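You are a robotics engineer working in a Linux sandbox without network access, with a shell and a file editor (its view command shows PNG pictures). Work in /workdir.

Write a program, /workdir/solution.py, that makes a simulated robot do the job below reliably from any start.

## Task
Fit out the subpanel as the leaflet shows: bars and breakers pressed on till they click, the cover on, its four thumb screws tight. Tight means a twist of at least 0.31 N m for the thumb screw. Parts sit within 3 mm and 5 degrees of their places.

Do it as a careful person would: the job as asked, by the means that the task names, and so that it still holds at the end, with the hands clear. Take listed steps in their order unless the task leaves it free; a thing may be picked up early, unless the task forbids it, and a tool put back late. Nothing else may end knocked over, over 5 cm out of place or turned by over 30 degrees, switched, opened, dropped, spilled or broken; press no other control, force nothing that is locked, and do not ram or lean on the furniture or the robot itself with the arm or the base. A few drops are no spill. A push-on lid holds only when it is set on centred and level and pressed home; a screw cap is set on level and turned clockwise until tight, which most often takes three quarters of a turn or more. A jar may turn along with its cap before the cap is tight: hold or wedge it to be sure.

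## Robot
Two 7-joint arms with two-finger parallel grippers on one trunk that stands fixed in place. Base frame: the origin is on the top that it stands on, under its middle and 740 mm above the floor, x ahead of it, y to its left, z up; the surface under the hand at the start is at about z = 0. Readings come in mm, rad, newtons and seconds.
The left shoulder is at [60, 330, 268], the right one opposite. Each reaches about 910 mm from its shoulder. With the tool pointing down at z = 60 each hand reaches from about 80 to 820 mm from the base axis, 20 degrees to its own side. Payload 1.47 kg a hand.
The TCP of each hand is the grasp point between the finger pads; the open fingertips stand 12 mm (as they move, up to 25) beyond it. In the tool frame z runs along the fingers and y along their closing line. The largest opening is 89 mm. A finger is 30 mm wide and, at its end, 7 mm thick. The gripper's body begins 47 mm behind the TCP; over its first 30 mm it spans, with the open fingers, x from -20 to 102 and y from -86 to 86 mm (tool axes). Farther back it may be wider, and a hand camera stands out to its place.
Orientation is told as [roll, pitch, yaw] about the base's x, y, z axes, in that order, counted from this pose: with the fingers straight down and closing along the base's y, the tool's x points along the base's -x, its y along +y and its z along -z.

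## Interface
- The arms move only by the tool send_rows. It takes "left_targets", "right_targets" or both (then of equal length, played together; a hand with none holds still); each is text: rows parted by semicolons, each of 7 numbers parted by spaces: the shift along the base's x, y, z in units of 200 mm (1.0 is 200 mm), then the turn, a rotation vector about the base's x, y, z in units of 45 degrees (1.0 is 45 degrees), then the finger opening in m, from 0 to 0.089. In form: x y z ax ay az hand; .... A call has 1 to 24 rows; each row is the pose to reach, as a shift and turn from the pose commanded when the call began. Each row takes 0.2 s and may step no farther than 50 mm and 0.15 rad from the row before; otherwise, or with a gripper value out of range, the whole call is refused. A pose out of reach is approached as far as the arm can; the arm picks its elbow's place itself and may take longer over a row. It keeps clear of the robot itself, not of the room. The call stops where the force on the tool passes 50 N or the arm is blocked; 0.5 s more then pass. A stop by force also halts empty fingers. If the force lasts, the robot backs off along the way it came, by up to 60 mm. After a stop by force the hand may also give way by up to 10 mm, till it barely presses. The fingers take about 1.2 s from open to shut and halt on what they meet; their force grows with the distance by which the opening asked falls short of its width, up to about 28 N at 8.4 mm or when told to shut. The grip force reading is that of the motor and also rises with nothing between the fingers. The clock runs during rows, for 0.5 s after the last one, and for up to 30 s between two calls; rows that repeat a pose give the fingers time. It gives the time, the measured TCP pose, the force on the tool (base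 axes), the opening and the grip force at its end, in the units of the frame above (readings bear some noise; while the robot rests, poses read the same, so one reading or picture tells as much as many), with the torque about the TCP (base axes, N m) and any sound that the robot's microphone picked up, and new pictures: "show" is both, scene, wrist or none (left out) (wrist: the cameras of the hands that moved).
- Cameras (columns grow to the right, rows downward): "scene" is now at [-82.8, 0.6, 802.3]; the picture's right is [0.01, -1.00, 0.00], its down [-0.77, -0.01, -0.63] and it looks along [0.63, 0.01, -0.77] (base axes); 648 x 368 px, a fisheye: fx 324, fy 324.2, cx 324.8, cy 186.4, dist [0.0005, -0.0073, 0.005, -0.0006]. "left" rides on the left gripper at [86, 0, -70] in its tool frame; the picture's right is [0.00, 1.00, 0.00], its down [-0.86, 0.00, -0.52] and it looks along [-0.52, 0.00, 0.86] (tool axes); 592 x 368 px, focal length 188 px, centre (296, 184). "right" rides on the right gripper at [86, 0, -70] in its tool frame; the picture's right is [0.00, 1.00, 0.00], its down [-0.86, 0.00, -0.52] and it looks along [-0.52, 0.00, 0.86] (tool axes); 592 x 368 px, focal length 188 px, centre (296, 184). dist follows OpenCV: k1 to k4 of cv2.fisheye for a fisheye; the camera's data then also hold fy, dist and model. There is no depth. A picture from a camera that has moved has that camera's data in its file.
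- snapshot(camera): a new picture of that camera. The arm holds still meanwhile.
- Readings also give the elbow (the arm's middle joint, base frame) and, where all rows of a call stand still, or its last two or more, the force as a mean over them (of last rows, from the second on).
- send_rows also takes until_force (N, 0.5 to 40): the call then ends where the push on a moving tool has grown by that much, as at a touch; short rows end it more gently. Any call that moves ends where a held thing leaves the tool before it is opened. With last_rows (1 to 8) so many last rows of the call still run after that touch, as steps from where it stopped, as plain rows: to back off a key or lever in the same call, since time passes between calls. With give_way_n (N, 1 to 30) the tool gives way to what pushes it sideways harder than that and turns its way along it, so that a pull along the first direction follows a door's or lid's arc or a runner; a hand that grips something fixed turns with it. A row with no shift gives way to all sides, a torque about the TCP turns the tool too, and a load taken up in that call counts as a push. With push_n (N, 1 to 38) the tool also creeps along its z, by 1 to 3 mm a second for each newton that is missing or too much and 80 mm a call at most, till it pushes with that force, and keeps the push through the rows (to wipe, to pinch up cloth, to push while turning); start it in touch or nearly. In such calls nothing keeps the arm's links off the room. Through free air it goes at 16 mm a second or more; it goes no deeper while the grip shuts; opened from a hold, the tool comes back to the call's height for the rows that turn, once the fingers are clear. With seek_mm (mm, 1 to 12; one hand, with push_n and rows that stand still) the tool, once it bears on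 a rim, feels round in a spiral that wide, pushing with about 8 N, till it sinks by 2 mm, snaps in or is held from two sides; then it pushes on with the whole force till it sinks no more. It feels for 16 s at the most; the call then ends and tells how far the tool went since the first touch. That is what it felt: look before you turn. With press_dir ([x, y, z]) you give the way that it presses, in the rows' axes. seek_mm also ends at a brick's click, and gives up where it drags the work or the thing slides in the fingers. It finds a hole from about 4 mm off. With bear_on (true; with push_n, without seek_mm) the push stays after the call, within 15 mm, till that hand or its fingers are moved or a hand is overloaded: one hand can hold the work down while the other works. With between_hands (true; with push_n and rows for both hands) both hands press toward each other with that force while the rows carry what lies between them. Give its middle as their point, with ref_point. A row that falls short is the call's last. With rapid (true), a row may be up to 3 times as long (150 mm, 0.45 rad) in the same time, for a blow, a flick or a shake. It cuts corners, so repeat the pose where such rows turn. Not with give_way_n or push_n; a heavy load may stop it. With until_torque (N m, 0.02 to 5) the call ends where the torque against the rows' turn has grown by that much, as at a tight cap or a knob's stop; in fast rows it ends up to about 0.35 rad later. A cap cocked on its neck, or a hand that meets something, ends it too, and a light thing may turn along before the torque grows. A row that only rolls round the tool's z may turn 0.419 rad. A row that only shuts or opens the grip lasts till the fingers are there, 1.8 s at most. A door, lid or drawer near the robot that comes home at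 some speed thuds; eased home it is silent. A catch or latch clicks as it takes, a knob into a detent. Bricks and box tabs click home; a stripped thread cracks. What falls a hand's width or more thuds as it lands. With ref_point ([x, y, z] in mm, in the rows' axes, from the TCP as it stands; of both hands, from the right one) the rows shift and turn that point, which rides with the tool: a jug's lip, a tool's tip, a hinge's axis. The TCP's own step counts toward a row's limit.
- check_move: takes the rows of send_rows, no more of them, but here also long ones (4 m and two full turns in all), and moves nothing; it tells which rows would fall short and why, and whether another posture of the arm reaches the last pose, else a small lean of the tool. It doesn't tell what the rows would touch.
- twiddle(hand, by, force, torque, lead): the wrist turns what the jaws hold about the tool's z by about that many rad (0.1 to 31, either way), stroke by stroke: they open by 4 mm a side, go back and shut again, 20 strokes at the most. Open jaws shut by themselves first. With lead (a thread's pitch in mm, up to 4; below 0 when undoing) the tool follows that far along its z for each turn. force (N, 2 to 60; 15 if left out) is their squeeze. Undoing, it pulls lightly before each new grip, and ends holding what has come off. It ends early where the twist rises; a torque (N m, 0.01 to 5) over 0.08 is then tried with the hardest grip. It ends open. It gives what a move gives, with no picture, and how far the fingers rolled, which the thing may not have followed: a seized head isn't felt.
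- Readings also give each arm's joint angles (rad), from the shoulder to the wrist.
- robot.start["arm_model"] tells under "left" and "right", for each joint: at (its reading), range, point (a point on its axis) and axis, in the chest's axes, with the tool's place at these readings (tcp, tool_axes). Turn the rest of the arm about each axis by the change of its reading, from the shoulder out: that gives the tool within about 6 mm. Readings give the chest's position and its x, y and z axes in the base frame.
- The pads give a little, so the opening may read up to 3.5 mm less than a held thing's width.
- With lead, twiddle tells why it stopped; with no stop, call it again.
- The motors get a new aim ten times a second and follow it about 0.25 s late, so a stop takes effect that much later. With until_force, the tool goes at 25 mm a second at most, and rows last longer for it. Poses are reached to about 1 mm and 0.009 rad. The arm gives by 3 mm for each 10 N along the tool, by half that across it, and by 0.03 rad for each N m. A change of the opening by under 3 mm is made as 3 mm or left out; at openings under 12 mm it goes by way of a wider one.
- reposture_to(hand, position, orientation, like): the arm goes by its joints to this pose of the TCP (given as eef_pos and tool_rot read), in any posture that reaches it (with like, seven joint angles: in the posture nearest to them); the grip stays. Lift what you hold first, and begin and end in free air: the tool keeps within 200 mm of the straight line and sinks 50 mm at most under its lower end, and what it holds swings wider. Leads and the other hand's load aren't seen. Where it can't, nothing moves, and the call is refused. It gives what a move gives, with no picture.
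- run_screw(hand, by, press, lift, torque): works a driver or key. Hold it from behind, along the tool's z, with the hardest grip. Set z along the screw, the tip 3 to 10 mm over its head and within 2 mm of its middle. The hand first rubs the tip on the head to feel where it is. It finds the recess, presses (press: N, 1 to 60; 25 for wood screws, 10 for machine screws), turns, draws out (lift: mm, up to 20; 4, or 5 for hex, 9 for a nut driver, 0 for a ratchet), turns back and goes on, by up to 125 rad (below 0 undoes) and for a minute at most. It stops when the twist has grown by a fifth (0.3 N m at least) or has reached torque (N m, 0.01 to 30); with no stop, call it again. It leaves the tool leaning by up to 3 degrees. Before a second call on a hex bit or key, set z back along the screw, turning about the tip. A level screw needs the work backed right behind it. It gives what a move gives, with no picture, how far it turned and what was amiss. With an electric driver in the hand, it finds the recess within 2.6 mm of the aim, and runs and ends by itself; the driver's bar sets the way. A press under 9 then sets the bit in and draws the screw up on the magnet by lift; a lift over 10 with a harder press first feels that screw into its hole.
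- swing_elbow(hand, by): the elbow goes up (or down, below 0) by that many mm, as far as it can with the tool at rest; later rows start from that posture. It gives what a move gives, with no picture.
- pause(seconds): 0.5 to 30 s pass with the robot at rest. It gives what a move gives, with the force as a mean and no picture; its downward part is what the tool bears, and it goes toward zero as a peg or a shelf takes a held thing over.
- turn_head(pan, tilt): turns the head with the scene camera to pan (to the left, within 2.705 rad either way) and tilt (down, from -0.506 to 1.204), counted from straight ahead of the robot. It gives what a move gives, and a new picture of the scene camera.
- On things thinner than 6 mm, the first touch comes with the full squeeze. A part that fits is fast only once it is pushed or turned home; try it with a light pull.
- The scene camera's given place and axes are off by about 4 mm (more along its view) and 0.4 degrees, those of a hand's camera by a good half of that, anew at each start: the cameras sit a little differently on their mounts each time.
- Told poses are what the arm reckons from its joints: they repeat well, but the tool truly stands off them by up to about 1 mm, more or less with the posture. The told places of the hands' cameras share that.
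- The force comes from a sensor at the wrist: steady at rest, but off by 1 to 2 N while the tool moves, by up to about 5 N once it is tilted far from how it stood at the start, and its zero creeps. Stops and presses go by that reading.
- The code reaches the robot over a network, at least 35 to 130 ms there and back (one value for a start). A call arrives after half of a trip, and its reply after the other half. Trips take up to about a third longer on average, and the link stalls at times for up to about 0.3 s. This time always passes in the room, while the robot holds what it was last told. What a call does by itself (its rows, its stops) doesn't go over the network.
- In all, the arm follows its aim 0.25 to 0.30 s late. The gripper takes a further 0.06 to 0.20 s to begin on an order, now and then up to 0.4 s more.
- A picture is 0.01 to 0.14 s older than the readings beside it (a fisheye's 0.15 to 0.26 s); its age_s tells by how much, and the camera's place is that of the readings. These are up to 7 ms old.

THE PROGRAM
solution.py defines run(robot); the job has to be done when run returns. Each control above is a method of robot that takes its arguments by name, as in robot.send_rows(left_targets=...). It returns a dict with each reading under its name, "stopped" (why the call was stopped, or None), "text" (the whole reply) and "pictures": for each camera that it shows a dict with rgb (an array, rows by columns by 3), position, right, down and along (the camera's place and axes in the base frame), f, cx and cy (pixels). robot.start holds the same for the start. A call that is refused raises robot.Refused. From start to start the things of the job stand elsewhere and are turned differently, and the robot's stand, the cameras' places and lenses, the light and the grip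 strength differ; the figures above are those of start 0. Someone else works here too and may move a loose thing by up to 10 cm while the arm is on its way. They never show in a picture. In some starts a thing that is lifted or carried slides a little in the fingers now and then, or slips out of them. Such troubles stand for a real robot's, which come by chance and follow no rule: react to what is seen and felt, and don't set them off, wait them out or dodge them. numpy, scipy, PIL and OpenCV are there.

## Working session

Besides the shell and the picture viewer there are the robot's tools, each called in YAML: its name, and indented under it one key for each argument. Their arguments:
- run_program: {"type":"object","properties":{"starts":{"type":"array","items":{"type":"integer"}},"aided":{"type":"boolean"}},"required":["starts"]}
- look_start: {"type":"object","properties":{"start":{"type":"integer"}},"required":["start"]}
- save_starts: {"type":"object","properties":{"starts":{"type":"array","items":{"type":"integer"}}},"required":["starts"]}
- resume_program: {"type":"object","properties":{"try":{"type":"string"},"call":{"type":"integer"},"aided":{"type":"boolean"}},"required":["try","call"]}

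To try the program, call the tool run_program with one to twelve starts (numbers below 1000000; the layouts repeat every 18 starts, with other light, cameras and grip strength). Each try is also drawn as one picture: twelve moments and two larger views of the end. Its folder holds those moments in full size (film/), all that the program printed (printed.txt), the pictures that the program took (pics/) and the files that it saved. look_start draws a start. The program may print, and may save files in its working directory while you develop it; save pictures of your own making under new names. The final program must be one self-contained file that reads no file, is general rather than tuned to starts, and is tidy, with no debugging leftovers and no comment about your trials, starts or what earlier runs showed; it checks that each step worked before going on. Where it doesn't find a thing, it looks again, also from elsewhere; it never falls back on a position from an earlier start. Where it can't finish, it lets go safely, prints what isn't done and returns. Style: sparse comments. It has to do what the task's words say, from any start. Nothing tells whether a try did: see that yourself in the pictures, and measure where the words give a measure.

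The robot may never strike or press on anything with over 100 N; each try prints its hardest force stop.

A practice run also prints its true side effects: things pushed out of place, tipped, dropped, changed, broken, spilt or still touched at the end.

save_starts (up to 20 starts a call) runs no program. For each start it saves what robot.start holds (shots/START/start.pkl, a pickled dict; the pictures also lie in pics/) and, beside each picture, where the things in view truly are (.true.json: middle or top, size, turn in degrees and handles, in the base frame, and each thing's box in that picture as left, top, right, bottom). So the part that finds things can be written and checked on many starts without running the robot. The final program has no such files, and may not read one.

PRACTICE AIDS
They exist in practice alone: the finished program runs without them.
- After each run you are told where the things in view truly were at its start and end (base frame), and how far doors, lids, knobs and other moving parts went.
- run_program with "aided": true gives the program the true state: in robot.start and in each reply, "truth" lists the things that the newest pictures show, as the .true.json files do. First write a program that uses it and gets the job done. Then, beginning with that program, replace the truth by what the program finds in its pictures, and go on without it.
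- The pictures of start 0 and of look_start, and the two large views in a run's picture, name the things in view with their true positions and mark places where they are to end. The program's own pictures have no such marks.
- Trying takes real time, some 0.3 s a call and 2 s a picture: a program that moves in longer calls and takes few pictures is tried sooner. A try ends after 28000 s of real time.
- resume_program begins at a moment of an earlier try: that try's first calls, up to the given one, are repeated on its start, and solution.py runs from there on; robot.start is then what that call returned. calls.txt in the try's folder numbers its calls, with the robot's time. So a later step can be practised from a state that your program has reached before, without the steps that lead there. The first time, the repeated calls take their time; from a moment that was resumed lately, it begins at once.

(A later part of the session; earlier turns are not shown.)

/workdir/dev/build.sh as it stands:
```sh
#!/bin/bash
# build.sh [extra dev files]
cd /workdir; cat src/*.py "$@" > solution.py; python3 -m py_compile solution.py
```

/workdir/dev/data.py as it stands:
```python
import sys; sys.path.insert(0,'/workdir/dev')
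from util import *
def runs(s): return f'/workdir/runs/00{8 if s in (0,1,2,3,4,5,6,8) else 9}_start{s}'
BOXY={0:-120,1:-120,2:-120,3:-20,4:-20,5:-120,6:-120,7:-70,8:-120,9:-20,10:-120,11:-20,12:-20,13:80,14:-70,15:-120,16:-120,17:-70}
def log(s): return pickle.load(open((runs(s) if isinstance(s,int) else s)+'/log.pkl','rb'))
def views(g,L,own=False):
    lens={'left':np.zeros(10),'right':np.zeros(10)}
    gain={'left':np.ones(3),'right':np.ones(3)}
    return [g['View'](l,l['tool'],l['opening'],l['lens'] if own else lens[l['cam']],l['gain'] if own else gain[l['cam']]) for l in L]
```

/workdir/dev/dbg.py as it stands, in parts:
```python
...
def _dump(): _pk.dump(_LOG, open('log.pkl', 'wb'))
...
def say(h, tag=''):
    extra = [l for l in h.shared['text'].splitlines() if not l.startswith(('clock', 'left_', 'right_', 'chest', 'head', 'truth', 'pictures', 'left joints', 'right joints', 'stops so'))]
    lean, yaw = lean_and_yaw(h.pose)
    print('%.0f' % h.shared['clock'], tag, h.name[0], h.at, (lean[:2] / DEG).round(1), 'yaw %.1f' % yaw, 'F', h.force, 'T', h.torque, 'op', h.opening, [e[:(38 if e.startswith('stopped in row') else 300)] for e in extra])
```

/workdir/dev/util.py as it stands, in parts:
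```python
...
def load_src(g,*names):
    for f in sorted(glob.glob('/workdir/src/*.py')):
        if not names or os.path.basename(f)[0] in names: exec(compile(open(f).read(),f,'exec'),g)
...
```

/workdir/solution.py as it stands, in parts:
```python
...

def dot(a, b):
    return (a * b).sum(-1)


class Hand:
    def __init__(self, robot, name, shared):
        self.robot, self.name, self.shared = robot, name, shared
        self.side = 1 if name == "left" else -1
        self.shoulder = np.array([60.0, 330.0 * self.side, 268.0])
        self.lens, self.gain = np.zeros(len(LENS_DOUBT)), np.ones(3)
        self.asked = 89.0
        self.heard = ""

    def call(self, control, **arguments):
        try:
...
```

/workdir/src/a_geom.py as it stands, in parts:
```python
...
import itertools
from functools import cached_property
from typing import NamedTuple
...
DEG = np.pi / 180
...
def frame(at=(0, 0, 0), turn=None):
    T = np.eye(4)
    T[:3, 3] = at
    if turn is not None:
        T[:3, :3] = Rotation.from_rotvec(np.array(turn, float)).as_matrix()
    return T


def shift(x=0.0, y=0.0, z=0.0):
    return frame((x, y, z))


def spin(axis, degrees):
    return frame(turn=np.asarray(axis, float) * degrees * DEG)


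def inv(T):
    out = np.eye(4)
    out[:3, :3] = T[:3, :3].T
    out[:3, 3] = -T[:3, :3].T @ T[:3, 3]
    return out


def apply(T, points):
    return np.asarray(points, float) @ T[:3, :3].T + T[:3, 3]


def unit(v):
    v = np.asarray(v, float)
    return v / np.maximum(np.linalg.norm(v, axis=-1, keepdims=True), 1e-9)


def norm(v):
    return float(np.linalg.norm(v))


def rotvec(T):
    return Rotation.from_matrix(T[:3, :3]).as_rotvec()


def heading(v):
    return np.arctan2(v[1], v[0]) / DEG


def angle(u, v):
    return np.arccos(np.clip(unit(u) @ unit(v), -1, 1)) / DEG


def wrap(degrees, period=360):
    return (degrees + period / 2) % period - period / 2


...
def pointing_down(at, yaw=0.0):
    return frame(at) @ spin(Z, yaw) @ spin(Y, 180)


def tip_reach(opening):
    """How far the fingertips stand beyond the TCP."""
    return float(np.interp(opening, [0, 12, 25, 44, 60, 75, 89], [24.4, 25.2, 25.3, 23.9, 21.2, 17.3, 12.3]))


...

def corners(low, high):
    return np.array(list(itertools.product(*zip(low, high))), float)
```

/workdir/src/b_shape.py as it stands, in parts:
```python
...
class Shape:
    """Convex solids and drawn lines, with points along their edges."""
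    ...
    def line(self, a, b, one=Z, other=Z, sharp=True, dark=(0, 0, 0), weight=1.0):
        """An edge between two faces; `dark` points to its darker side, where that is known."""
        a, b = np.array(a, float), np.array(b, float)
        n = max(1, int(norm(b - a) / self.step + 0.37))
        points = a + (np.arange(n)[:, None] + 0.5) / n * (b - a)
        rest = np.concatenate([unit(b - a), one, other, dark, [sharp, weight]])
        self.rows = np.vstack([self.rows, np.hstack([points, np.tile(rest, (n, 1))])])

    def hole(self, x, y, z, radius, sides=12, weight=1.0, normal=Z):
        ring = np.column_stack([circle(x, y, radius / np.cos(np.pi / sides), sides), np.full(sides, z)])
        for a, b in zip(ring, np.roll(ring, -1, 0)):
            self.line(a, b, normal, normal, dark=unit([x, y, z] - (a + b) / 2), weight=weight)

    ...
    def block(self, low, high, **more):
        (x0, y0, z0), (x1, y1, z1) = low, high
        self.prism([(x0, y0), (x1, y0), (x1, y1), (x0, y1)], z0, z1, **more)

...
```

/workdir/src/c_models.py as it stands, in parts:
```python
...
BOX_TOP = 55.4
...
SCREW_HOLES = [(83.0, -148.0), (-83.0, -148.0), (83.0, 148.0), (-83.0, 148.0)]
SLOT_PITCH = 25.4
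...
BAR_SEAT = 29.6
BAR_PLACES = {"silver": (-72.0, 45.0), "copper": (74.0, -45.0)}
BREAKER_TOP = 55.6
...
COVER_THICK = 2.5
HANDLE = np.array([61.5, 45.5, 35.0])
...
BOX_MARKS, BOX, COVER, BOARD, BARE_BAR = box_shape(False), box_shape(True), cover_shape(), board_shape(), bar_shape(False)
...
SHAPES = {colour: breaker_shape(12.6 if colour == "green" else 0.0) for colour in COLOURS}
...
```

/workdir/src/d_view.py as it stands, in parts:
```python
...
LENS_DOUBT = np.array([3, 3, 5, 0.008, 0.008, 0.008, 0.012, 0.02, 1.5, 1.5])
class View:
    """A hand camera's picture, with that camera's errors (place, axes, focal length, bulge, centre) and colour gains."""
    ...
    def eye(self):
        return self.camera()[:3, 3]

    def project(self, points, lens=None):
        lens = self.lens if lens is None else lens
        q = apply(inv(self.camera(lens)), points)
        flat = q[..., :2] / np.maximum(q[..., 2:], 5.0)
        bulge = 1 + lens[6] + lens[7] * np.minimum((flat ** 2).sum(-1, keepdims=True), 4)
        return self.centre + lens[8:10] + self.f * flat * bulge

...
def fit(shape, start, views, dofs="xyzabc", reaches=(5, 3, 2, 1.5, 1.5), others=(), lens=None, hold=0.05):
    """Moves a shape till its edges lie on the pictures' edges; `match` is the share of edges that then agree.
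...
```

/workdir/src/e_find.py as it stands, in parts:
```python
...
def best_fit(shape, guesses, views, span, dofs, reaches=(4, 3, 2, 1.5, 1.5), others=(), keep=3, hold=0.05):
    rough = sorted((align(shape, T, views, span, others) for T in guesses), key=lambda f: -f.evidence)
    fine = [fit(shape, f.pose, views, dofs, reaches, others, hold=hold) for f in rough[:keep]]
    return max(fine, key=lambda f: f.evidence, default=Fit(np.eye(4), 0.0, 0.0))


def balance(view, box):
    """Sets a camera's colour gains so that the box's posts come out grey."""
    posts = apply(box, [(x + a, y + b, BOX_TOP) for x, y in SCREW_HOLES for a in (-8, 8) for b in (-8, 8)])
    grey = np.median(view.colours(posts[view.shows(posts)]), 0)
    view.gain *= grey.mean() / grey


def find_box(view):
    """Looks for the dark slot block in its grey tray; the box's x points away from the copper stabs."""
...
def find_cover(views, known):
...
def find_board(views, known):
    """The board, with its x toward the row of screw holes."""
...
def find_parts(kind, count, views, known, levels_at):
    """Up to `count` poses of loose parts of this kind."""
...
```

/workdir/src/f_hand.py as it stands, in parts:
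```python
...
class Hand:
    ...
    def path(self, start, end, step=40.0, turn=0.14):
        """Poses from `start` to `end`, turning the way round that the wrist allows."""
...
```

View /workdir/v/m.png

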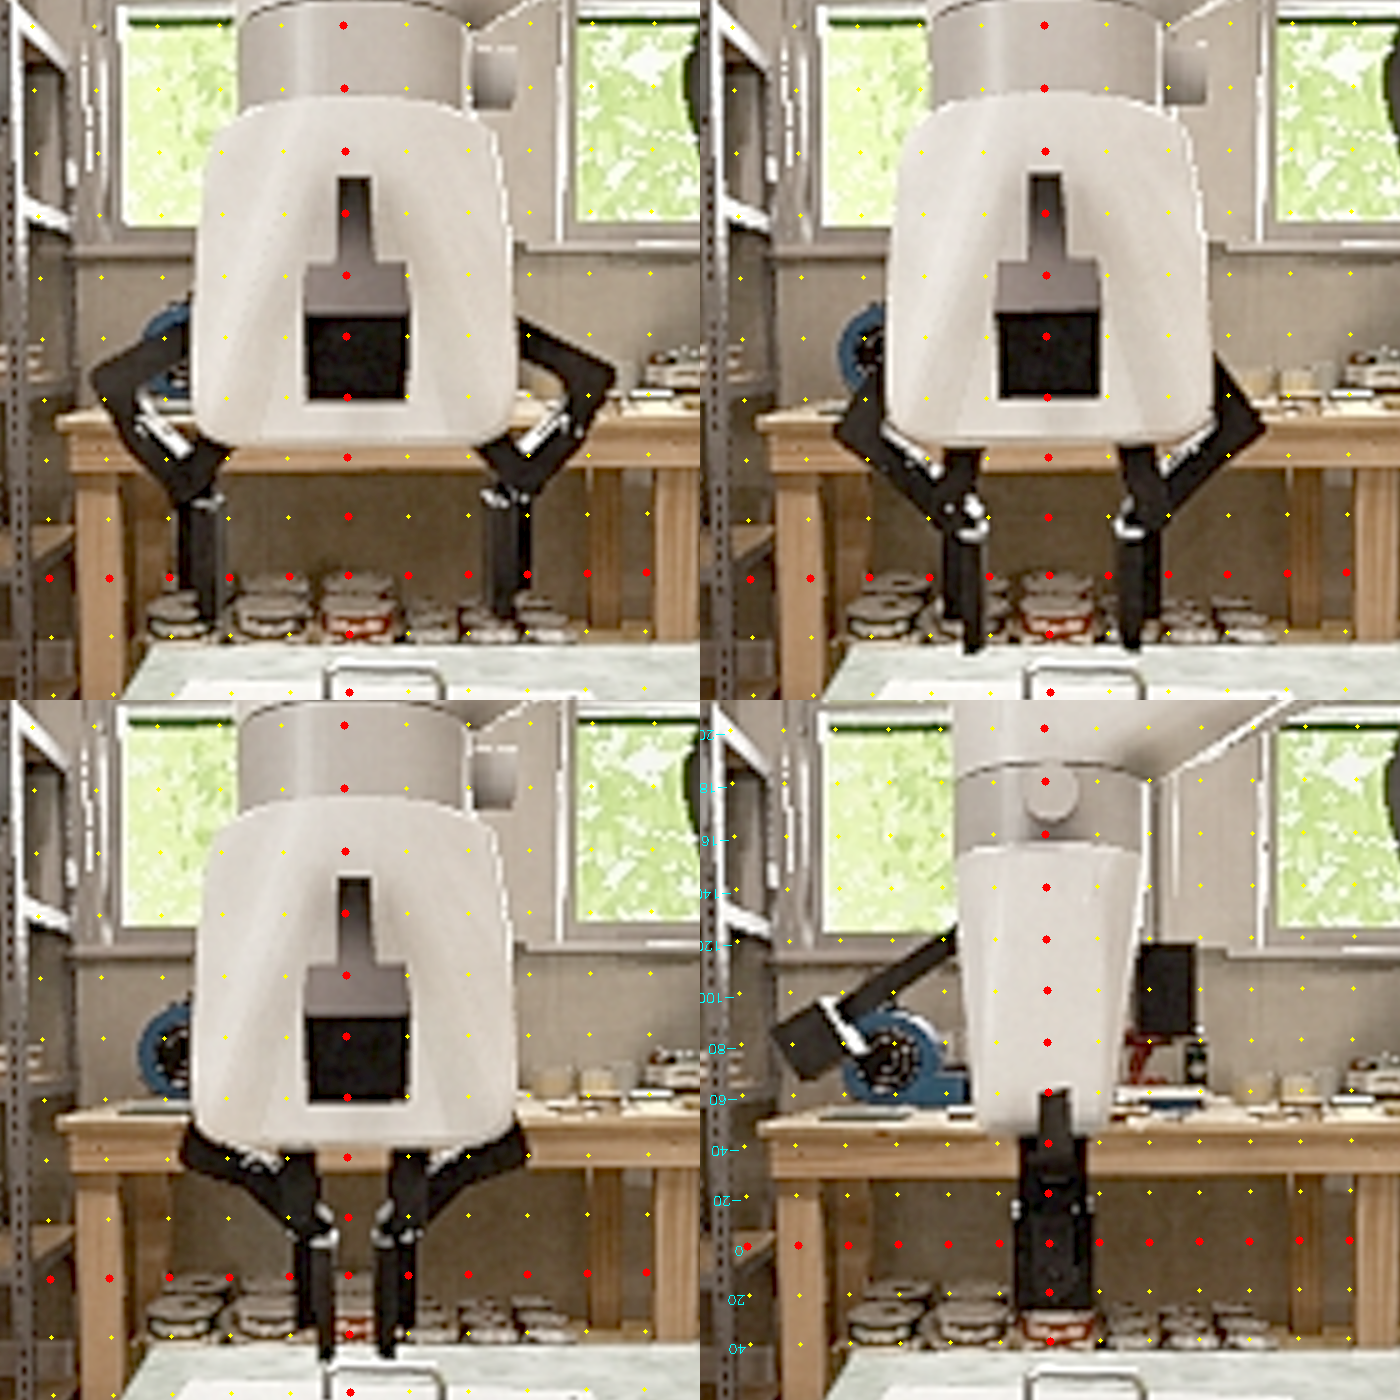

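```bash
cd /workdir
for d in runs/009_start*; do echo $d $(stat -c '%y' $d/log.pkl | cut -c12-19) $(stat -c '%y' $d/calls.txt | cut -c12-19) $(tail -1 $d/calls.txt | cut -c1-40); done
cat > dev/l1.py <<'E'
import sys; sys.path.insert(0,'/workdir/dev')
from data import *
load_src(globals())
P=pickle.load(open('v/parts.pkl','rb'))
for s in range(18):
    box,board,parts=P[s]; tr={}
    for l in log(s):
        for x in l['truth']:
            if 'screw' in x['name'] or 'bar' in x['name']: tr[tuple(x['centre'])]=x
    o=[]
    for x in sorted(tr.values(),key=lambda x:x['name']):
        c=apply(inv(board),x['centre']); o.append('%s(%d,%d,%d)t%d'%(x['name'][0],*c,x['tilt']))
    print(s,BOXY[s],*o)
E
python3 dev/l1.py; cat runs/007_start0/printed.txt | cut -c1-150 | head -40
```

```text
runs/009_start10 21:42:30 00:00:00 29 37.8 s snapshot
runs/009_start11 21:42:13 00:00:00 28 35.9 s snapshot
runs/009_start12 21:42:38 00:00:00 29 41.3 s snapshot
runs/009_start13 21:42:45 00:00:00 28 36.8 s snapshot
runs/009_start14 21:42:15 00:00:00 28 38.3 s snapshot
runs/009_start15 21:42:49 00:00:00 29 41.9 s snapshot
runs/009_start16 21:42:13 00:00:00 14 21.1 s send_rows
runs/009_start17 21:42:18 00:00:00 29 41.7 s snapshot
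runs/009_start7 21:42:32 00:00:00 28 39.1 s snapshot
runs/009_start9 21:42:14 00:00:00 28 36.8 s snapshot
0 -120 g(141,-64,24)t0 n(166,110,23)t27 t(90,-90,21)t0 t(156,-146,14)t0 t(89,29,21)t0 t(175,28,9)t56
1 -120 g(150,-77,23)t0 n(136,104,23)t0 t(90,-89,20)t0 t(86,197,13)t180 t(90,30,20)t0 t(90,90,20)t0
2 -120 g(156,-135,19)t32 n(193,131,5)t90 t(89,-90,20)t0 t(87,-189,13)t180 t(89,29,20)t0 t(89,89,20)t0
3 -20 g(149,-104,23)t0 n(160,121,23)t0 t(88,-90,20)t0 t(89,-30,20)t0 t(89,29,20)t0 t(80,147,13)t0
4 -20 g(143,-63,24)t0 n(141,125,24)t0 t(86,-145,12)t90 t(91,-29,21)t0 t(177,9,14)t0 t(90,90,21)t0
5 -120 g(161,-44,23)t0 n(142,63,23)t0 t(89,-90,20)t0 t(86,-143,11)t90 t(90,29,20)t0 t(90,185,13)t180
6 -120 g(142,-64,24)t0 n(142,62,24)t0 t(90,-90,21)t0 t(90,-30,21)t0 t(90,28,21)t0 t(90,89,21)t0
7 -70 g(142,-63,24)t0 n(160,41,24)t0 t(179,-183,14)t0 t(89,-29,21)t0 t(89,30,21)t0 t(89,89,21)t0
8 -120 g(141,-63,23)t0 n(140,64,23)t0 t(89,-89,20)t0 t(89,-29,20)t0 t(89,30,20)t0 t(88,90,20)t0
9 -20 g(140,-65,24)t0 n(140,62,24)t0 t(88,-91,21)t0 t(88,-31,21)t0 t(158,188,14)t180 t(87,88,21)t0
10 -120 g(175,-85,5)t0 n(141,65,23)t0 t(87,170,13)t180 t(89,-28,20)t0 t(89,31,20)t0 t(89,91,20)t0
11 -20 g(142,-63,23)t0 n(142,64,23)t0 t(103,-161,13)t180 t(74,141,8)t56 t(90,91,20)t0 t(177,113,13)t0
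12 -20 g(145,-134,21)t20 n(154,91,23)t0 t(90,-89,20)t0 t(90,-29,20)t0 t(90,30,20)t0 t(64,206,11)t90
13 80 g(146,-126,23)t0 n(134,49,23)t0 t(89,-89,20)t0 t(90,-29,20)t0 t(90,30,20)t0 t(90,90,20)t0
14 -70 g(129,11,24)t0 n(196,119,6)t90 t(90,-88,21)t0 t(90,-28,21)t0 t(90,31,21)t0 t(86,142,14)t0
15 -120 g(158,-113,24)t0 n(149,138,21)t19 t(90,182,12)t90 t(-48,149,14)t0 t(89,30,21)t0 t(90,90,21)t0
[ 498.68 -119.67    0.  ] 0.8163871795185056 [-0.28 -0.31  0.58 -0.07  0.25 -0.79  0.06 -0.02 -0.13 -0.1 ]
[ 498.67 -119.64    0.  ] 0.8214488246914852 [-0.23 -0.28  0.55 -0.24  0.19 -0.76  0.1  -0.02 -0.11  0.17]
34 hover l [ 571.4 -164.    65.7] [ 0.29 -0.06] yaw 89.9 F [-0.2  0.1 -0.2] T [-0.02 -0.03  0.  ] op 0.0 []
[ 571.4 -164.3   55.7]
37 touch l [ 571.6 -163.8   53.2] [ 0.29 -0.06] yaw 89.9 F [ 0.5  0.3 -0.1] T [-0.04  0.08  0.  ] op 0.0 []
44 touch l [ 571.5 -164.    59.6] [ 0.29 -0.06] yaw 90.0 F [-0.2  0.2  0.1] T [-0.03 -0.05  0.  ] op 3.7 []
45 bar l [ 570.7 -163.6   53.5] [ 0.23 -0.06] yaw 90.0 F [-0.2  0.4  0.1] T [-0.06 -0.03  0.  ] op 3.7 []
46 bar l [ 569.5 -161.7   47.6] [ 0.29 -0.06] yaw 90.0 F [-0.4  0.3  0.7] T [-0.05 -0.08 -0.01] op 3.7 []
47 bar l [ 568.4 -161.1   41.5] [ 0.29 -0.06] yaw 90.0 F [-0.1  0.7  0. ] T [-0.09 -0.02  0.  ] op 3.7 []
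48 bar l [ 567.4 -159.7   36. ] [ 0.23 -0.17] yaw 90.0 F [0.1 0.4 0.3] T [-0.05  0.01  0.  ] op 3.7 []
48 bar l [ 566.  -158.4   29.2] [ 0.29 -0.06] yaw 90.0 F [0.4 0.2 0.1] T [-0.02  0.06  0.  ] op 3.7 []
49 bar l [ 566.3 -158.2   28.7] [-0.   -0.29] yaw 89.9 F [-1.3  1.9  6. ] T [-0.08  0.06 -0.01] op 4.0 []
50 bar l [ 565.7 -158.5   28.7] [-0.   -0.57] yaw 89.9 F [-0.5  0.1 12.6] T [0.14 0.09 0.04] op 3.7 []
51 bar l [ 565.8 -158.5   28.7] [-0.12 -0.8 ] yaw 89.9 F [-1.7  1.1 19.6] T [0.32 0.13 0.01] op 3.7 []
52 bar l [ 564.9 -158.5   28.5] [-0.   -0.92] yaw 89.9 F [-3.7  2.5 26.5] T [0.44 0.19 0.04] op 3.7 []
53 bar l [ 564.5 -158.3   28.6] [-0.63 -0.91] yaw 89.8 F [-4.8  3.  33.3] T [0.5  0.32 0.13] op 2.8 []
54 bar l [ 563.1 -158.3   28.3] [-0.29 -1.49] yaw 89.8 F [-5.6  2.7 39.6] T [0.56 0.24 0.13] op 0.0 []
56 bar l [ 563.3 -157.5   29.2] [-0.29 -1.43] yaw 89.8 F [-0.7  1.5  1.7] T [-0.03  0.03  0.  ] op 4.0 ['stops so far: 1', 'stopped in row 1 (left han
cover [ 501.9  -486.89   19.97] [-0.14  0.13 84.12] 0.8562931240873908
73 mid r [ 508.2 -425.1   48.7] [-0.2  -0.27] yaw -185.8 F [-0.2 -0.1  0.5] T [ 0.03 -0.03  0.02] op 36.0 ['stops so far: 1']
75 shut r [ 508.2 -425.    48.7] [-0.26 -0.26] yaw -186.0 F [-0.3  0.5  0.4] T [ 0.02 -0.04 -0.06] op 9.6 ['stops so far: 1']
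78 up r [ 508.4 -425.1   63.6] [-0.13 -0.16] yaw -185.9 F [-0.6 -0.7 -3.4] T [0.17 0.04 0.  ] op 9.6 ['stops so far: 1']
  in hand [ 0.04  4.91 -1.68] [ 0.45 -0.84  0.34] 0.551715894344482
81 up r [ 507.9 -424.8   78.2] [-0.24 -0.09] yaw -186.1 F [-0.1 -1.3 -2.9] T [-0.03 -0.02  0.07] op 9.6 ['stops so far: 1']
  in hand [ 0.    0.9  -0.24] [-0.58  1.01  0.14] 0.07316778216970016
83 up r [ 508.  -424.9   93.3] [-0.01 -0.11] yaw -186.2 F [ 0.1 -0.2 -3.6] T [0.05 0.01 0.06] op 9.6 ['stops so far: 1']
  in hand [-0.   -4.19  1.53] [ 2.33 -2.48 -0.82] 0.4453038272904091
cover [ 502.93 -488.09   19.97] [-0.14  0.13 84.8 ] 0.8501909055916738
91 leg r [ 470.7 -423.1   49.3] [ 0.1  -0.12] yaw -185.2 F [-0.2  0.4  0.3] T [-0.06 -0.03  0.03] op 36.0 ['stops so far: 1']
93 shut r [ 470.4 -422.9   49.2] [ 0.1  -0.12] yaw -185.1 F [-0.1  1.6  0. ] T [-0.05  0.03  0.05] op 9.9 ['stops so far: 1']
95 up r [ 469.8 -422.3   65.3] [-0.26 -0.38] yaw -185.2 F [-0.3  0.3 -3.6] T [0.2  0.02 0.03] op 9.9 ['stops so far: 1']
  in hand [ 0.52  0.64 -4.14] [7.03 2.24 0.92] 0.6291442255521092
98 up r [ 470.5 -423.3   79.4] [-0.02 -0.23] yaw -185.2 F [-0.3  0.  -4.8] T [0.32 0.11 0.01] op 9.9 ['stops so far: 1']
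  in hand [ 0.82  0.47 -5.89] [7.85 1.36 0.59] 0.5147914012206508
100 up r [ 470.1 -422.5   94.1] [-0.02 -0.23] yaw -185.2 F [-0.4  0.  -4.6] T [0.31 0.1  0.  ] op 9.9 ['stops so far: 1']
  in hand [ 1.07  0.98 -6.44] [9.2  1.41 1.15] 0.7223731460922151
cover [ 504.32 -488.8    19.97] [-0.14  0.12 85.44] 0.8580415840394742Traceback (most recent call last):
  File "/workdir/dev/l1.py", line 6, in <module>
    box,board,parts=P[s]; tr={}
                    ~^^^
KeyError: 16
```

```bash
cd /workdir && python3 - <<'E'
import re
p='src/a_geom.py'; s=open(p).read()
s=s.replace("from functools import cached_property","from copy import copy\nfrom functools import cache, cached_property")
s=s.replace('''def corners(low, high):
    return np.array(list(itertools.product(*zip(low, high))), float)
''','''def dot(a, b):
    return (a * b).sum(-1)


def corners(low, high):
    return np.array(list(itertools.product(*zip(low, high))), float)


def surface(low, high, step):
    """Points on the faces of a block."""
    lines = [np.linspace(a, b, int(np.ceil((b - a) / step)) + 1) for a, b in zip(low, high)]
    grid = np.stack(np.meshgrid(*lines), -1).reshape(-1, 3)
    return grid[((grid == low) | (grid == high)).any(1)]
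''')
open(p,'w').write(s)

p='src/d_view.py'; s=open(p).read()
s=s.replace('''    def project(self, points, lens=None):''','''    def from_tool(self):
        """The same picture, with the tool's frame as the room."""
        view = copy(self)
        view.told, view.tool = inv(self.tool) @ self.told, np.eye(4)
        return view

    def project(self, points, lens=None):''')
open(p,'w').write(s)
E
cat > src/f_hand.py <<'E'


# ---------------------------------------------------------------- hands

UPPER_ARM, FOREARM, FOREARM_KINK, WRIST_OFFSET, TOOL_LENGTH = 297.7, 351.2, 12.75 * DEG, 76.0, 246.8
CLEAR = 104.0  # everything on the table stays under this height


class Trouble(Exception):
    """A step did not go as planned."""


def lean_and_yaw(T):
    """The tool's lean from straight down, as a rotation vector, and its yaw."""
    lean = unit(np.cross(-Z, T[:3, 2])) * angle(-Z, T[:3, 2]) * DEG
    return lean, heading(-(frame(turn=-lean) @ T)[:3, 0])


@cache
def finger_points(width, opening):
    """The room that the fingers sweep between two openings, in the tool's frame."""
    tip = tip_reach(width)
    one = np.vstack([surface((-15, width / 2, tip - 9), (15, opening / 2 + 7.3, tip), 3.8),
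                     surface((-15, width / 2, tip - 40), (15, opening / 2 + 13, tip - 9), 5)])
    return np.vstack([one, one * [1, -1, 1]])


@cache
def body_points(opening):
    tip, link, knuckle = tip_reach(opening), opening / 2 + 26, 54 + 0.38 * opening
    blocks = [((-12, -link, tip - 53), (12, link, tip - 42), 10), ((-10, -knuckle, -75), (10, knuckle, tip - 56), 12),
              ((-23, -53, -90), (23, 53, -46), 12), ((-33, -54, -190), (33, 54, -90), 22),
              ((60, -17, -100), (103, 17, -64), 12), ((-56, -20, -119), (-33, 20, -82), 14),
              ((-50, -50, -300), (50, 50, -190), 34)]
    return np.vstack([surface(*block) for block in blocks])


class Hand:
    def __init__(self, robot, name, shared):
        self.robot, self.name, self.shared = robot, name, shared
        self.side = 1 if name == "left" else -1
        self.shoulder = np.array([60.0, 330.0 * self.side, 268.0])
        self.lens, self.gain = np.zeros(len(LENS_DOUBT)), np.ones(3)
        self.asked = 89.0
        self.heard = ""
        self.load = np.zeros((0, 3))

    def call(self, control, **arguments):
        try:
            reply = getattr(self.robot, control)(**arguments)
        except self.robot.Refused as why:
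            raise Trouble(f"{control} was refused: {why}")
        self.shared.update(reply)
        self.heard += "".join(line for line in reply["text"].splitlines() if line.startswith("heard"))
        return reply

    @property
    def pose(self):
        turn = Rotation.from_euler("xyz", self.shared[self.name + "_tool_rot"]).as_rotvec()
        return frame(self.shared[self.name + "_eef_pos"], turn) @ spin(Y, 180)

    @property
    def at(self):
        return self.pose[:3, 3]

    @property
    def opening(self):
        return self.shared[self.name + "_opening"]

    @property
    def force(self):
        return np.array(self.shared[self.name + "_ft_force"], float)

    @property
    def torque(self):
        return np.array(self.shared[self.name + "_torque"], float)

    def posture(self, poses):
        """For tool poses, with the elbow up: the wrist's place, and its roll, bend and twist in degrees."""
        x, z = poses[..., :3, 0], poses[..., :3, 2]
        wrist = foot = poses[..., :3, 3] - TOOL_LENGTH * z
        for _ in range(6):
            way = wrist - self.shoulder
            far, out = np.linalg.norm(way, axis=-1), unit(way * [1, 1, 0])
            sag = np.arccos(np.clip((far ** 2 + FOREARM ** 2 - UPPER_ARM ** 2) / (2 * far * FOREARM), -1, 1))
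            rise = (np.arcsin(way[..., 2] / far) - sag - FOREARM_KINK)[..., None]
            forearm = out * np.cos(rise) + Z * np.sin(rise)
            offset = unit(forearm - z * dot(forearm, z)[..., None])
            wrist = foot - WRIST_OFFSET * offset
        roll = np.arccos(dot(unit(np.cross(forearm, z)), np.cross(Z, out)).clip(-1, 1))
        twist = np.arctan2(dot(np.cross(x, offset), z), dot(x, offset))
        return wrist, roll / DEG, np.arccos(dot(forearm, z).clip(-1, 1)) / DEG, self.side * twist / DEG

    def strain(self, poses):
        """Above 1 where the arm or the wrist would be near a limit, or the wrist near the leaflet's stand."""
        wrist, roll, bend, twist = self.posture(poses)
        far = np.linalg.norm(wrist - self.shoulder, axis=-1)
        low = (stand_height(wrist[..., 0] - 110) + 70) / np.maximum(wrist[..., 2], 1)
        return np.max([far / 628, 270 / far, roll / 105, abs(bend - 82) / 60, abs(twist) / 155, low], 0)

    def within_reach(self, T):
        inward = unit((self.shoulder - T[:3, 3]) * [1, 1, 0])
        poses = np.array([frame(k * inward) @ T for k in range(0, 200, 10)])
        return poses[self.strain(poses).clip(0.98).argmin()]

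    def path(self, start, end, step=34.0, turn=0.13):
        """Poses from `start` to `end`, turning the way round that the wrist allows."""
        (lean0, yaw0), (lean1, yaw1) = lean_and_yaw(start), lean_and_yaw(end)
        way = end[:3, 3] - start[:3, 3]
        now = self.shared[self.name + "_joint angles"][6] / DEG
        for yaw in wrap(yaw1 - yaw0) + np.array([0, -360, 360]):
            swing = abs(yaw) * DEG + 1.1 * norm(lean1 - lean0)
            n = int(max(1, np.ceil(norm(way) / step), np.ceil(swing / turn)))
            poses = np.array([frame(start[:3, 3] + s * way, lean0 + s * (lean1 - lean0)) @ pointing_down((0, 0, 0), yaw0 + s * yaw)
                              for s in np.arange(n + 1) / n])
            twist = np.unwrap(self.posture(poses)[3], period=360)
            if abs(twist[-1] - twist[0] + now + wrap(twist[0] - now)) <= 180:
                return poses
        raise Trouble(f"the {self.name} wrist cannot turn that way")

    def rows(self, steps, opening=None, **options):
        """Sends (shift, rotation vector) pairs; tells why the call was stopped, if it was."""
        self.asked = self.asked if opening is None else float(np.clip(opening, 0, 89))
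        text = ";".join(" ".join(f"{v:.6f}" for v in (*np.array(d) / 200, *np.array(w) / (45 * DEG), self.asked / 1000))
                        for d, w in steps)
        return self.call("send_rows", **{self.name + "_targets": text}, **options)["stopped"]

    def follow(self, path, opening=None):
        for first in range(0, len(path) - 1, 20):
            base = path[first]
            stopped = self.rows([(P[:3, 3] - base[:3, 3], rotvec(P @ inv(base))) for P in path[first + 1:first + 21]], opening)
            if stopped:
                raise Trouble(f"the {self.name} hand was stopped: {stopped}")

    def settle_at(self, T, within):
        for _ in range(4):
            way, turn = T[:3, 3] - self.at, rotvec(T @ inv(self.pose))
            if norm(way) < within and norm(turn) < (0.011 if within < 1 else 0.03):
                break
            if norm(way) > 3 or norm(turn) > 0.03:
                self.follow(self.path(self.pose, T, 20))
            else:
                self.rows([(0.6 * way, turn * (0.6 if norm(turn) > 0.008 else 0))])
        if norm(self.at - T[:3, 3]) > 4 or norm(rotvec(self.pose @ inv(T))) > 0.04:
            raise Trouble(f"the {self.name} hand does not get to {np.round(T[:3, 3])}")

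    def go(self, T, opening=None, within=3.0, step=34.0):
        """A straight move through free air, with corrections till the hand is `within` mm."""
        self.follow(self.path(self.pose, T, step), opening)
        self.settle_at(T, within)

    def raised(self, T):
        """The pose, lifted till the gripper and its load are above everything."""
        points = np.vstack([finger_points(0, 40), body_points(60), self.load])
        return shift(z=max(0, CLEAR - apply(T, points)[:, 2].min())) @ T

    def rise(self, step=34.0):
        height = self.raised(self.pose)[2, 3] - self.at[2]
        if height > 3:
            self.follow(self.path(self.pose, shift(z=height) @ self.pose, step))

    def travel(self, T, opening=None):
        """Goes up, over everything and down to a pose."""
        self.rise()
        above = self.raised(T)
        self.follow([self.pose] + [self.raised(P) for P in self.path(self.pose, above)[1:]], opening)
        self.settle_at(above, 3.0)
        if above[2, 3] - T[2, 3] > 3:
            self.go(T)

    def unwind(self):
        """Takes the arm to its waiting place, with the elbow up and the wrist in the middle of its range."""
        if self.at[2] < 320:
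            self.slide((0, 0, 330 - self.at[2]), 40)
        self.call("reposture_to", hand=self.name, position=[450, 330 * self.side, 330], orientation=[0, 0, np.pi],
                  like=[0, -0.1, 0, 1.85, 0, 1.4, 0])

    def park(self):
        T = pointing_down((450, 500 * self.side, 260), 150 * self.side)
        if norm(self.at - T[:3, 3]) > 20:
            self.travel(T)

    def slide(self, way, step=25.0, opening=None, **options):
        """A straight shift from the commanded pose."""
        n = int(np.clip(np.ceil(norm(way) / step), 1, 24))
        return self.rows([(np.array(way, float) * (i + 1) / n, (0, 0, 0)) for i in range(n)], opening, **options)

    def lower(self, height, step=2.0, force=4.0):
        """Goes down gently till the TCP is at this height; tells whether it touched something first."""
        depth = self.at[2] - height
        legs = int(np.ceil(depth / (24 * step)))
        return any(self.slide((0, 0, -depth / legs), step, until_force=force) for _ in range(legs))

    def press(self, lowest, most=46.0):
        """Presses down in steps till a click is heard; the arm's sideways creep under load is steered against."""
        out, rest = unit((self.at - self.shoulder) * [1, 1, 0]), self.force
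        for _ in range(16):
            load = self.force - rest
            if "snap" in self.heard or "click" in self.heard or self.force[2] > most - 1.5 or self.at[2] < lowest:
                break
            depth = min(5.0, 0.6 * (most - self.force[2]))
            if self.slide(-depth * (Z + 0.27 * out * (load[2] > 1 or depth < 5)) + 0.2 * load * [1, 1, 0]):
                break
        return "snap" in self.heard or "click" in self.heard

    def grip(self, opening):
        self.rows([((0, 0, 0), (0, 0, 0))], opening)

    def rest(self, seconds=0.5):
        self.call("pause", seconds=seconds)

    def look(self):
        picture = self.call("snapshot", camera=self.name)["pictures"][self.name]
        return View(picture, self.pose, self.opening, self.lens, self.gain)
E
cat >> src/c_models.py <<'E'


def stand_height(x):
    """The leaflet's stand rises toward the robot; nothing is planned under this slope."""
    return np.clip((340 - x) * 1.2, 0, 280)
E
cat > dev/t5.py <<'E'

def run(robot):
    try: run2(robot)
    finally: _dump()
def calibrate(h, box):
    vs = []
    for yaw, x, y, z, lean in ((180,-30,0,200,0),(180,10,0,150,20),(90,0,40,200,0),(90,0,0,130,0),(0,30,0,200,0)):
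        h.travel(h.within_reach(frame(box[:3,3]) @ pointing_down((x, y*h.side, z), yaw*h.side) @ spin(Y, -lean))); vs.append(h.look())
    for shape, reaches in ((BOX_MARKS, (10, 8, 6, 4, 3)), (BOX, (3, 2, 1.5, 1.5))):
        box, m, _ = fit(shape, box, vs, 'xyc', reaches, lens=h.lens)
    balance(vs[0], box); print(h.name, box[:3, 3], m); return box
def in_hand(v, shape, grasp, dofs='xzb', hold=(.05, 2, 1), reaches=(5,4,3,2,1.5,1.5)):
    f = fit(shape, inv(grasp), [v.from_tool()], dofs, reaches, hold=hold)
    print('  in hand', (f.pose - inv(grasp))[:3, 3], rotvec(f.pose @ grasp) / DEG, '%.2f' % f.match); return inv(f.pose)
def pick(h, kind, T, rel, op, known):
    h.travel(shift(z=45) @ T @ rel, op); v = h.look()
    f = best_fit(SHAPES[kind], [T], [v], 8, 'xyc' if kind != 'screw' else 'xy', others=known); print(kind, 'refit', (f.pose - T)[:3, 3], '%.2f' % f.match); T = f.pose
    h.go(shift(z=20) @ T @ rel, within=.4); h.lower((T @ rel)[2, 3]); h.grip(0); say(h, 'shut')
    g = inv(T) @ h.pose; h.load = apply(inv(g), SHAPES[kind].points); return g
def run2(robot):
    sh = dict(robot.start); L, R = Hand(robot, 'left', sh), Hand(robot, 'right', sh)
    for h in (R, L): h.unwind()
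    R.park(); L.travel(pointing_down((520, 60, 330), 180)); over = L.look(); box = find_box(over); lb = calibrate(L, box)
    known = [(BOX, lb)]; board = find_board([over], known); by = board[1, 3]; vs = []
    for p, yaw in (((590, by - 110, 190), 180), ((590, by + 130, 190), 180), ((450, by, 200), 180)):
        L.travel(pointing_down(p, yaw)); vs.append(L.look())
    P = {}
    for k, n in (('green',1),('red',3),('blue',3),('white',2),('screw',4),('copper',1),('silver',1)):
        if k == 'screw': known = known + [(BOARD, find_board(vs, known))]
        P[k] = find_parts(k, n, vs, known, lambda p: [0, 18]); known = known + [(SHAPES[k], T) for T in P[k]]
    base = [(BOX, lb)]; fitted = []
    if box[1, 3] > -100:
        for k in ('copper', 'silver'):
            T = P[k][0]; T = T if T[0, 0] > 0 else T @ spin(Z, 180)
            g = pick(L, k, T, pointing_down((0, 0, 2.6 + 25.2), 90), 24, base)
            goal = lb @ shift(*BAR_PLACES[k], BAR_SEAT); L.travel(shift(z=32) @ goal @ g); v = L.look(); g = in_hand(v, SHAPES[k], g)
            f = fit(BOX, lb, [v], 'xy', (3, 2, 1.5, 1.5), fitted + [(SHAPES[k], L.pose @ inv(g))]); print('  box', (f.pose - lb)[:3, 3], f.match)
            goal = f.pose @ shift(*BAR_PLACES[k], BAR_SEAT); L.heard = ''
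            L.go(shift(z=9) @ goal @ g, within=.3); L.lower((goal @ g)[2, 3] - 2, 1); say(L, 'touch'); print('  left', L.at - (goal @ g)[:3, 3], repr(sh['stopped']))
            L.grip(17); L.load = L.load[:0]; L.slide((0, 0, 22)); L.grip(0); L.lower(41.2 + 24.4 - 3, 1); say(L, 'touch')
            print(L.press(60), L.heard); say(L, 'pressed'); L.rise(); L.look(); fitted.append((SHAPES[k], goal))
        for k, n in (('white', 7), ('red', 5), ('blue', 6), ('green', 1.5)):
            g = pick(L, k, P[k][0], pointing_down((0, 0, 72.5), 90), 56, base)
            seat = shift(0, (n - 5.5) * SLOT_PITCH, 14.2); L.travel(shift(z=70) @ lb @ seat @ g); v = L.look(); g = in_hand(v, SHAPES[k], g)
            f = fit(BOX, lb, [v], 'xy', (3, 2, 1.5, 1.5), fitted + [(SHAPES[k], L.pose @ inv(g))]); print('  box', (f.pose - lb)[:3, 3], f.match)
            goal = f.pose @ seat; L.heard = ''
            L.go(shift(z=48) @ goal @ g, within=.3); L.lower((goal @ g)[2, 3] - 1); say(L, 'touch'); print('  left', L.at - (goal @ g)[:3, 3])
            L.grip(54); L.load = L.load[:0]
            L.travel(goal @ pointing_down((-14, 0, BREAKER_TOP + 24.4 + 14), 180), 0); v = L.look()
            f = fit(SHAPES[k], goal, [v], 'xyc', (3, 2, 1.5, 1.5), base + fitted); print('  sits', (f.pose - goal)[:3, 3], f.match)
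            L.lower(69.8 + 24.4 - 2, 1); say(L, 'touch'); print(L.press(90), L.heard); say(L, 'pressed'); L.rise(); fitted.append((SHAPES[k], goal))
        L.travel(frame(lb[:3, 3]) @ pointing_down((-40, 0, 160), 180), 89); L.look()
        return
    L.park(); rb = calibrate(R, box); vs = []
    for p, yaw in (((480, -400, 300), -180), ((500, -520, 260), -120)):
        R.travel(pointing_down(p, yaw)); vs.append(R.look())
    c = find_cover(vs, [(BOX, rb)]); c = c if c[0, 0] > 0 else c @ spin(Z, 180)
    rel = pointing_down((-HANDLE[0], 38, COVER_THICK + 2 + 25.2), -90)
    R.travel(shift(z=60) @ c @ rel, 36); R.go(c @ rel, within=.5); R.grip(0); say(R, 'shut'); g = inv(c) @ R.pose
    R.load = apply(inv(g), COVER.points) + [0, 0, 10]; R.rise(8)
    goal = rb @ shift(z=BOX_TOP)
    g = in_hand(R.look(), COVER, g, 'xyzabc', .05, (14, 12, 10, 8, 6, 4, 3, 2, 1.5))
    R.travel(shift(z=50) @ goal @ g)
    for z in (30, 18, 8):
        v = R.look(); g = in_hand(v, COVER, g, 'xyzabc', .05); R.go(shift(z=z) @ goal @ g, within=.3, step=10)
    R.lower((goal @ g)[2, 3] - 3, 1); say(R, 'touch'); print('  left', R.at - (goal @ g)[:3, 3]); in_hand(R.look(), COVER, g, 'xyzabc', .05); R.grip(30); R.load = R.load[:0]
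    R.travel(frame(lb[:3, 3]) @ pointing_down((-60, 0, 200), -180), 89); v = R.look()
    f = fit(COVER, goal, [v], 'xyc'); print('cover sits', (f.pose - goal)[:3, 3], rotvec(f.pose @ inv(goal)) / DEG, f.match); R.park()
    HOLE = Shape(1.5); HOLE.hole(0, 0, 0, 2.9)
    for i, T in enumerate(sorted(P['screw'], key=lambda T: T[1, 3])[:2]):
        g = pick(L, 'screw', frame(T[:3, 3]), pointing_down((0, 0, 16.5 + 25.3), 150), 37, base)
        goal = lb @ shift(*SCREW_HOLES[2 + i], BOX_TOP + COVER_THICK); L.travel(shift(z=12) @ goal @ g); v = L.look(); g = in_hand(v, SHAPES['screw'], g)
        f = fit(HOLE, goal, [v], 'xy', (4, 3, 2, 1.5), [(SHAPES['screw'], L.pose @ inv(g))]); print('  hole', (f.pose - goal)[:3, 3], f.match); goal = f.pose
        L.go(shift(z=3) @ goal @ g, within=.3); L.lower((goal @ g)[2, 3] - 12, .8); say(L, 'touch'); print('  left', L.at - (goal @ g)[:3, 3])
        if i or L.at[2] - (goal @ g)[2, 3] > -1.5:
            L.rows([((0, 0, 0), (0, 0, 0))] * 3, push_n=8, seek_mm=3); say(L, 'seek'); print('  left', L.at - (goal @ g)[:3, 3])
        L.look(); L.grip(37); L.load = L.load[:0]; L.rest(1); L.look()
        for j in range(3):
            r = L.call('twiddle', hand='left', by=25, force=15, torque=.38, lead=1.0); say(L, 'twiddle'); print('  left', L.at - (goal @ g)[:3, 3], repr(r['stopped']))
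            if r['stopped']: break
        L.look(); L.asked = 40
E
dev/build.sh dev/dbg.py dev/t5.py
```

```text
(no output)
```

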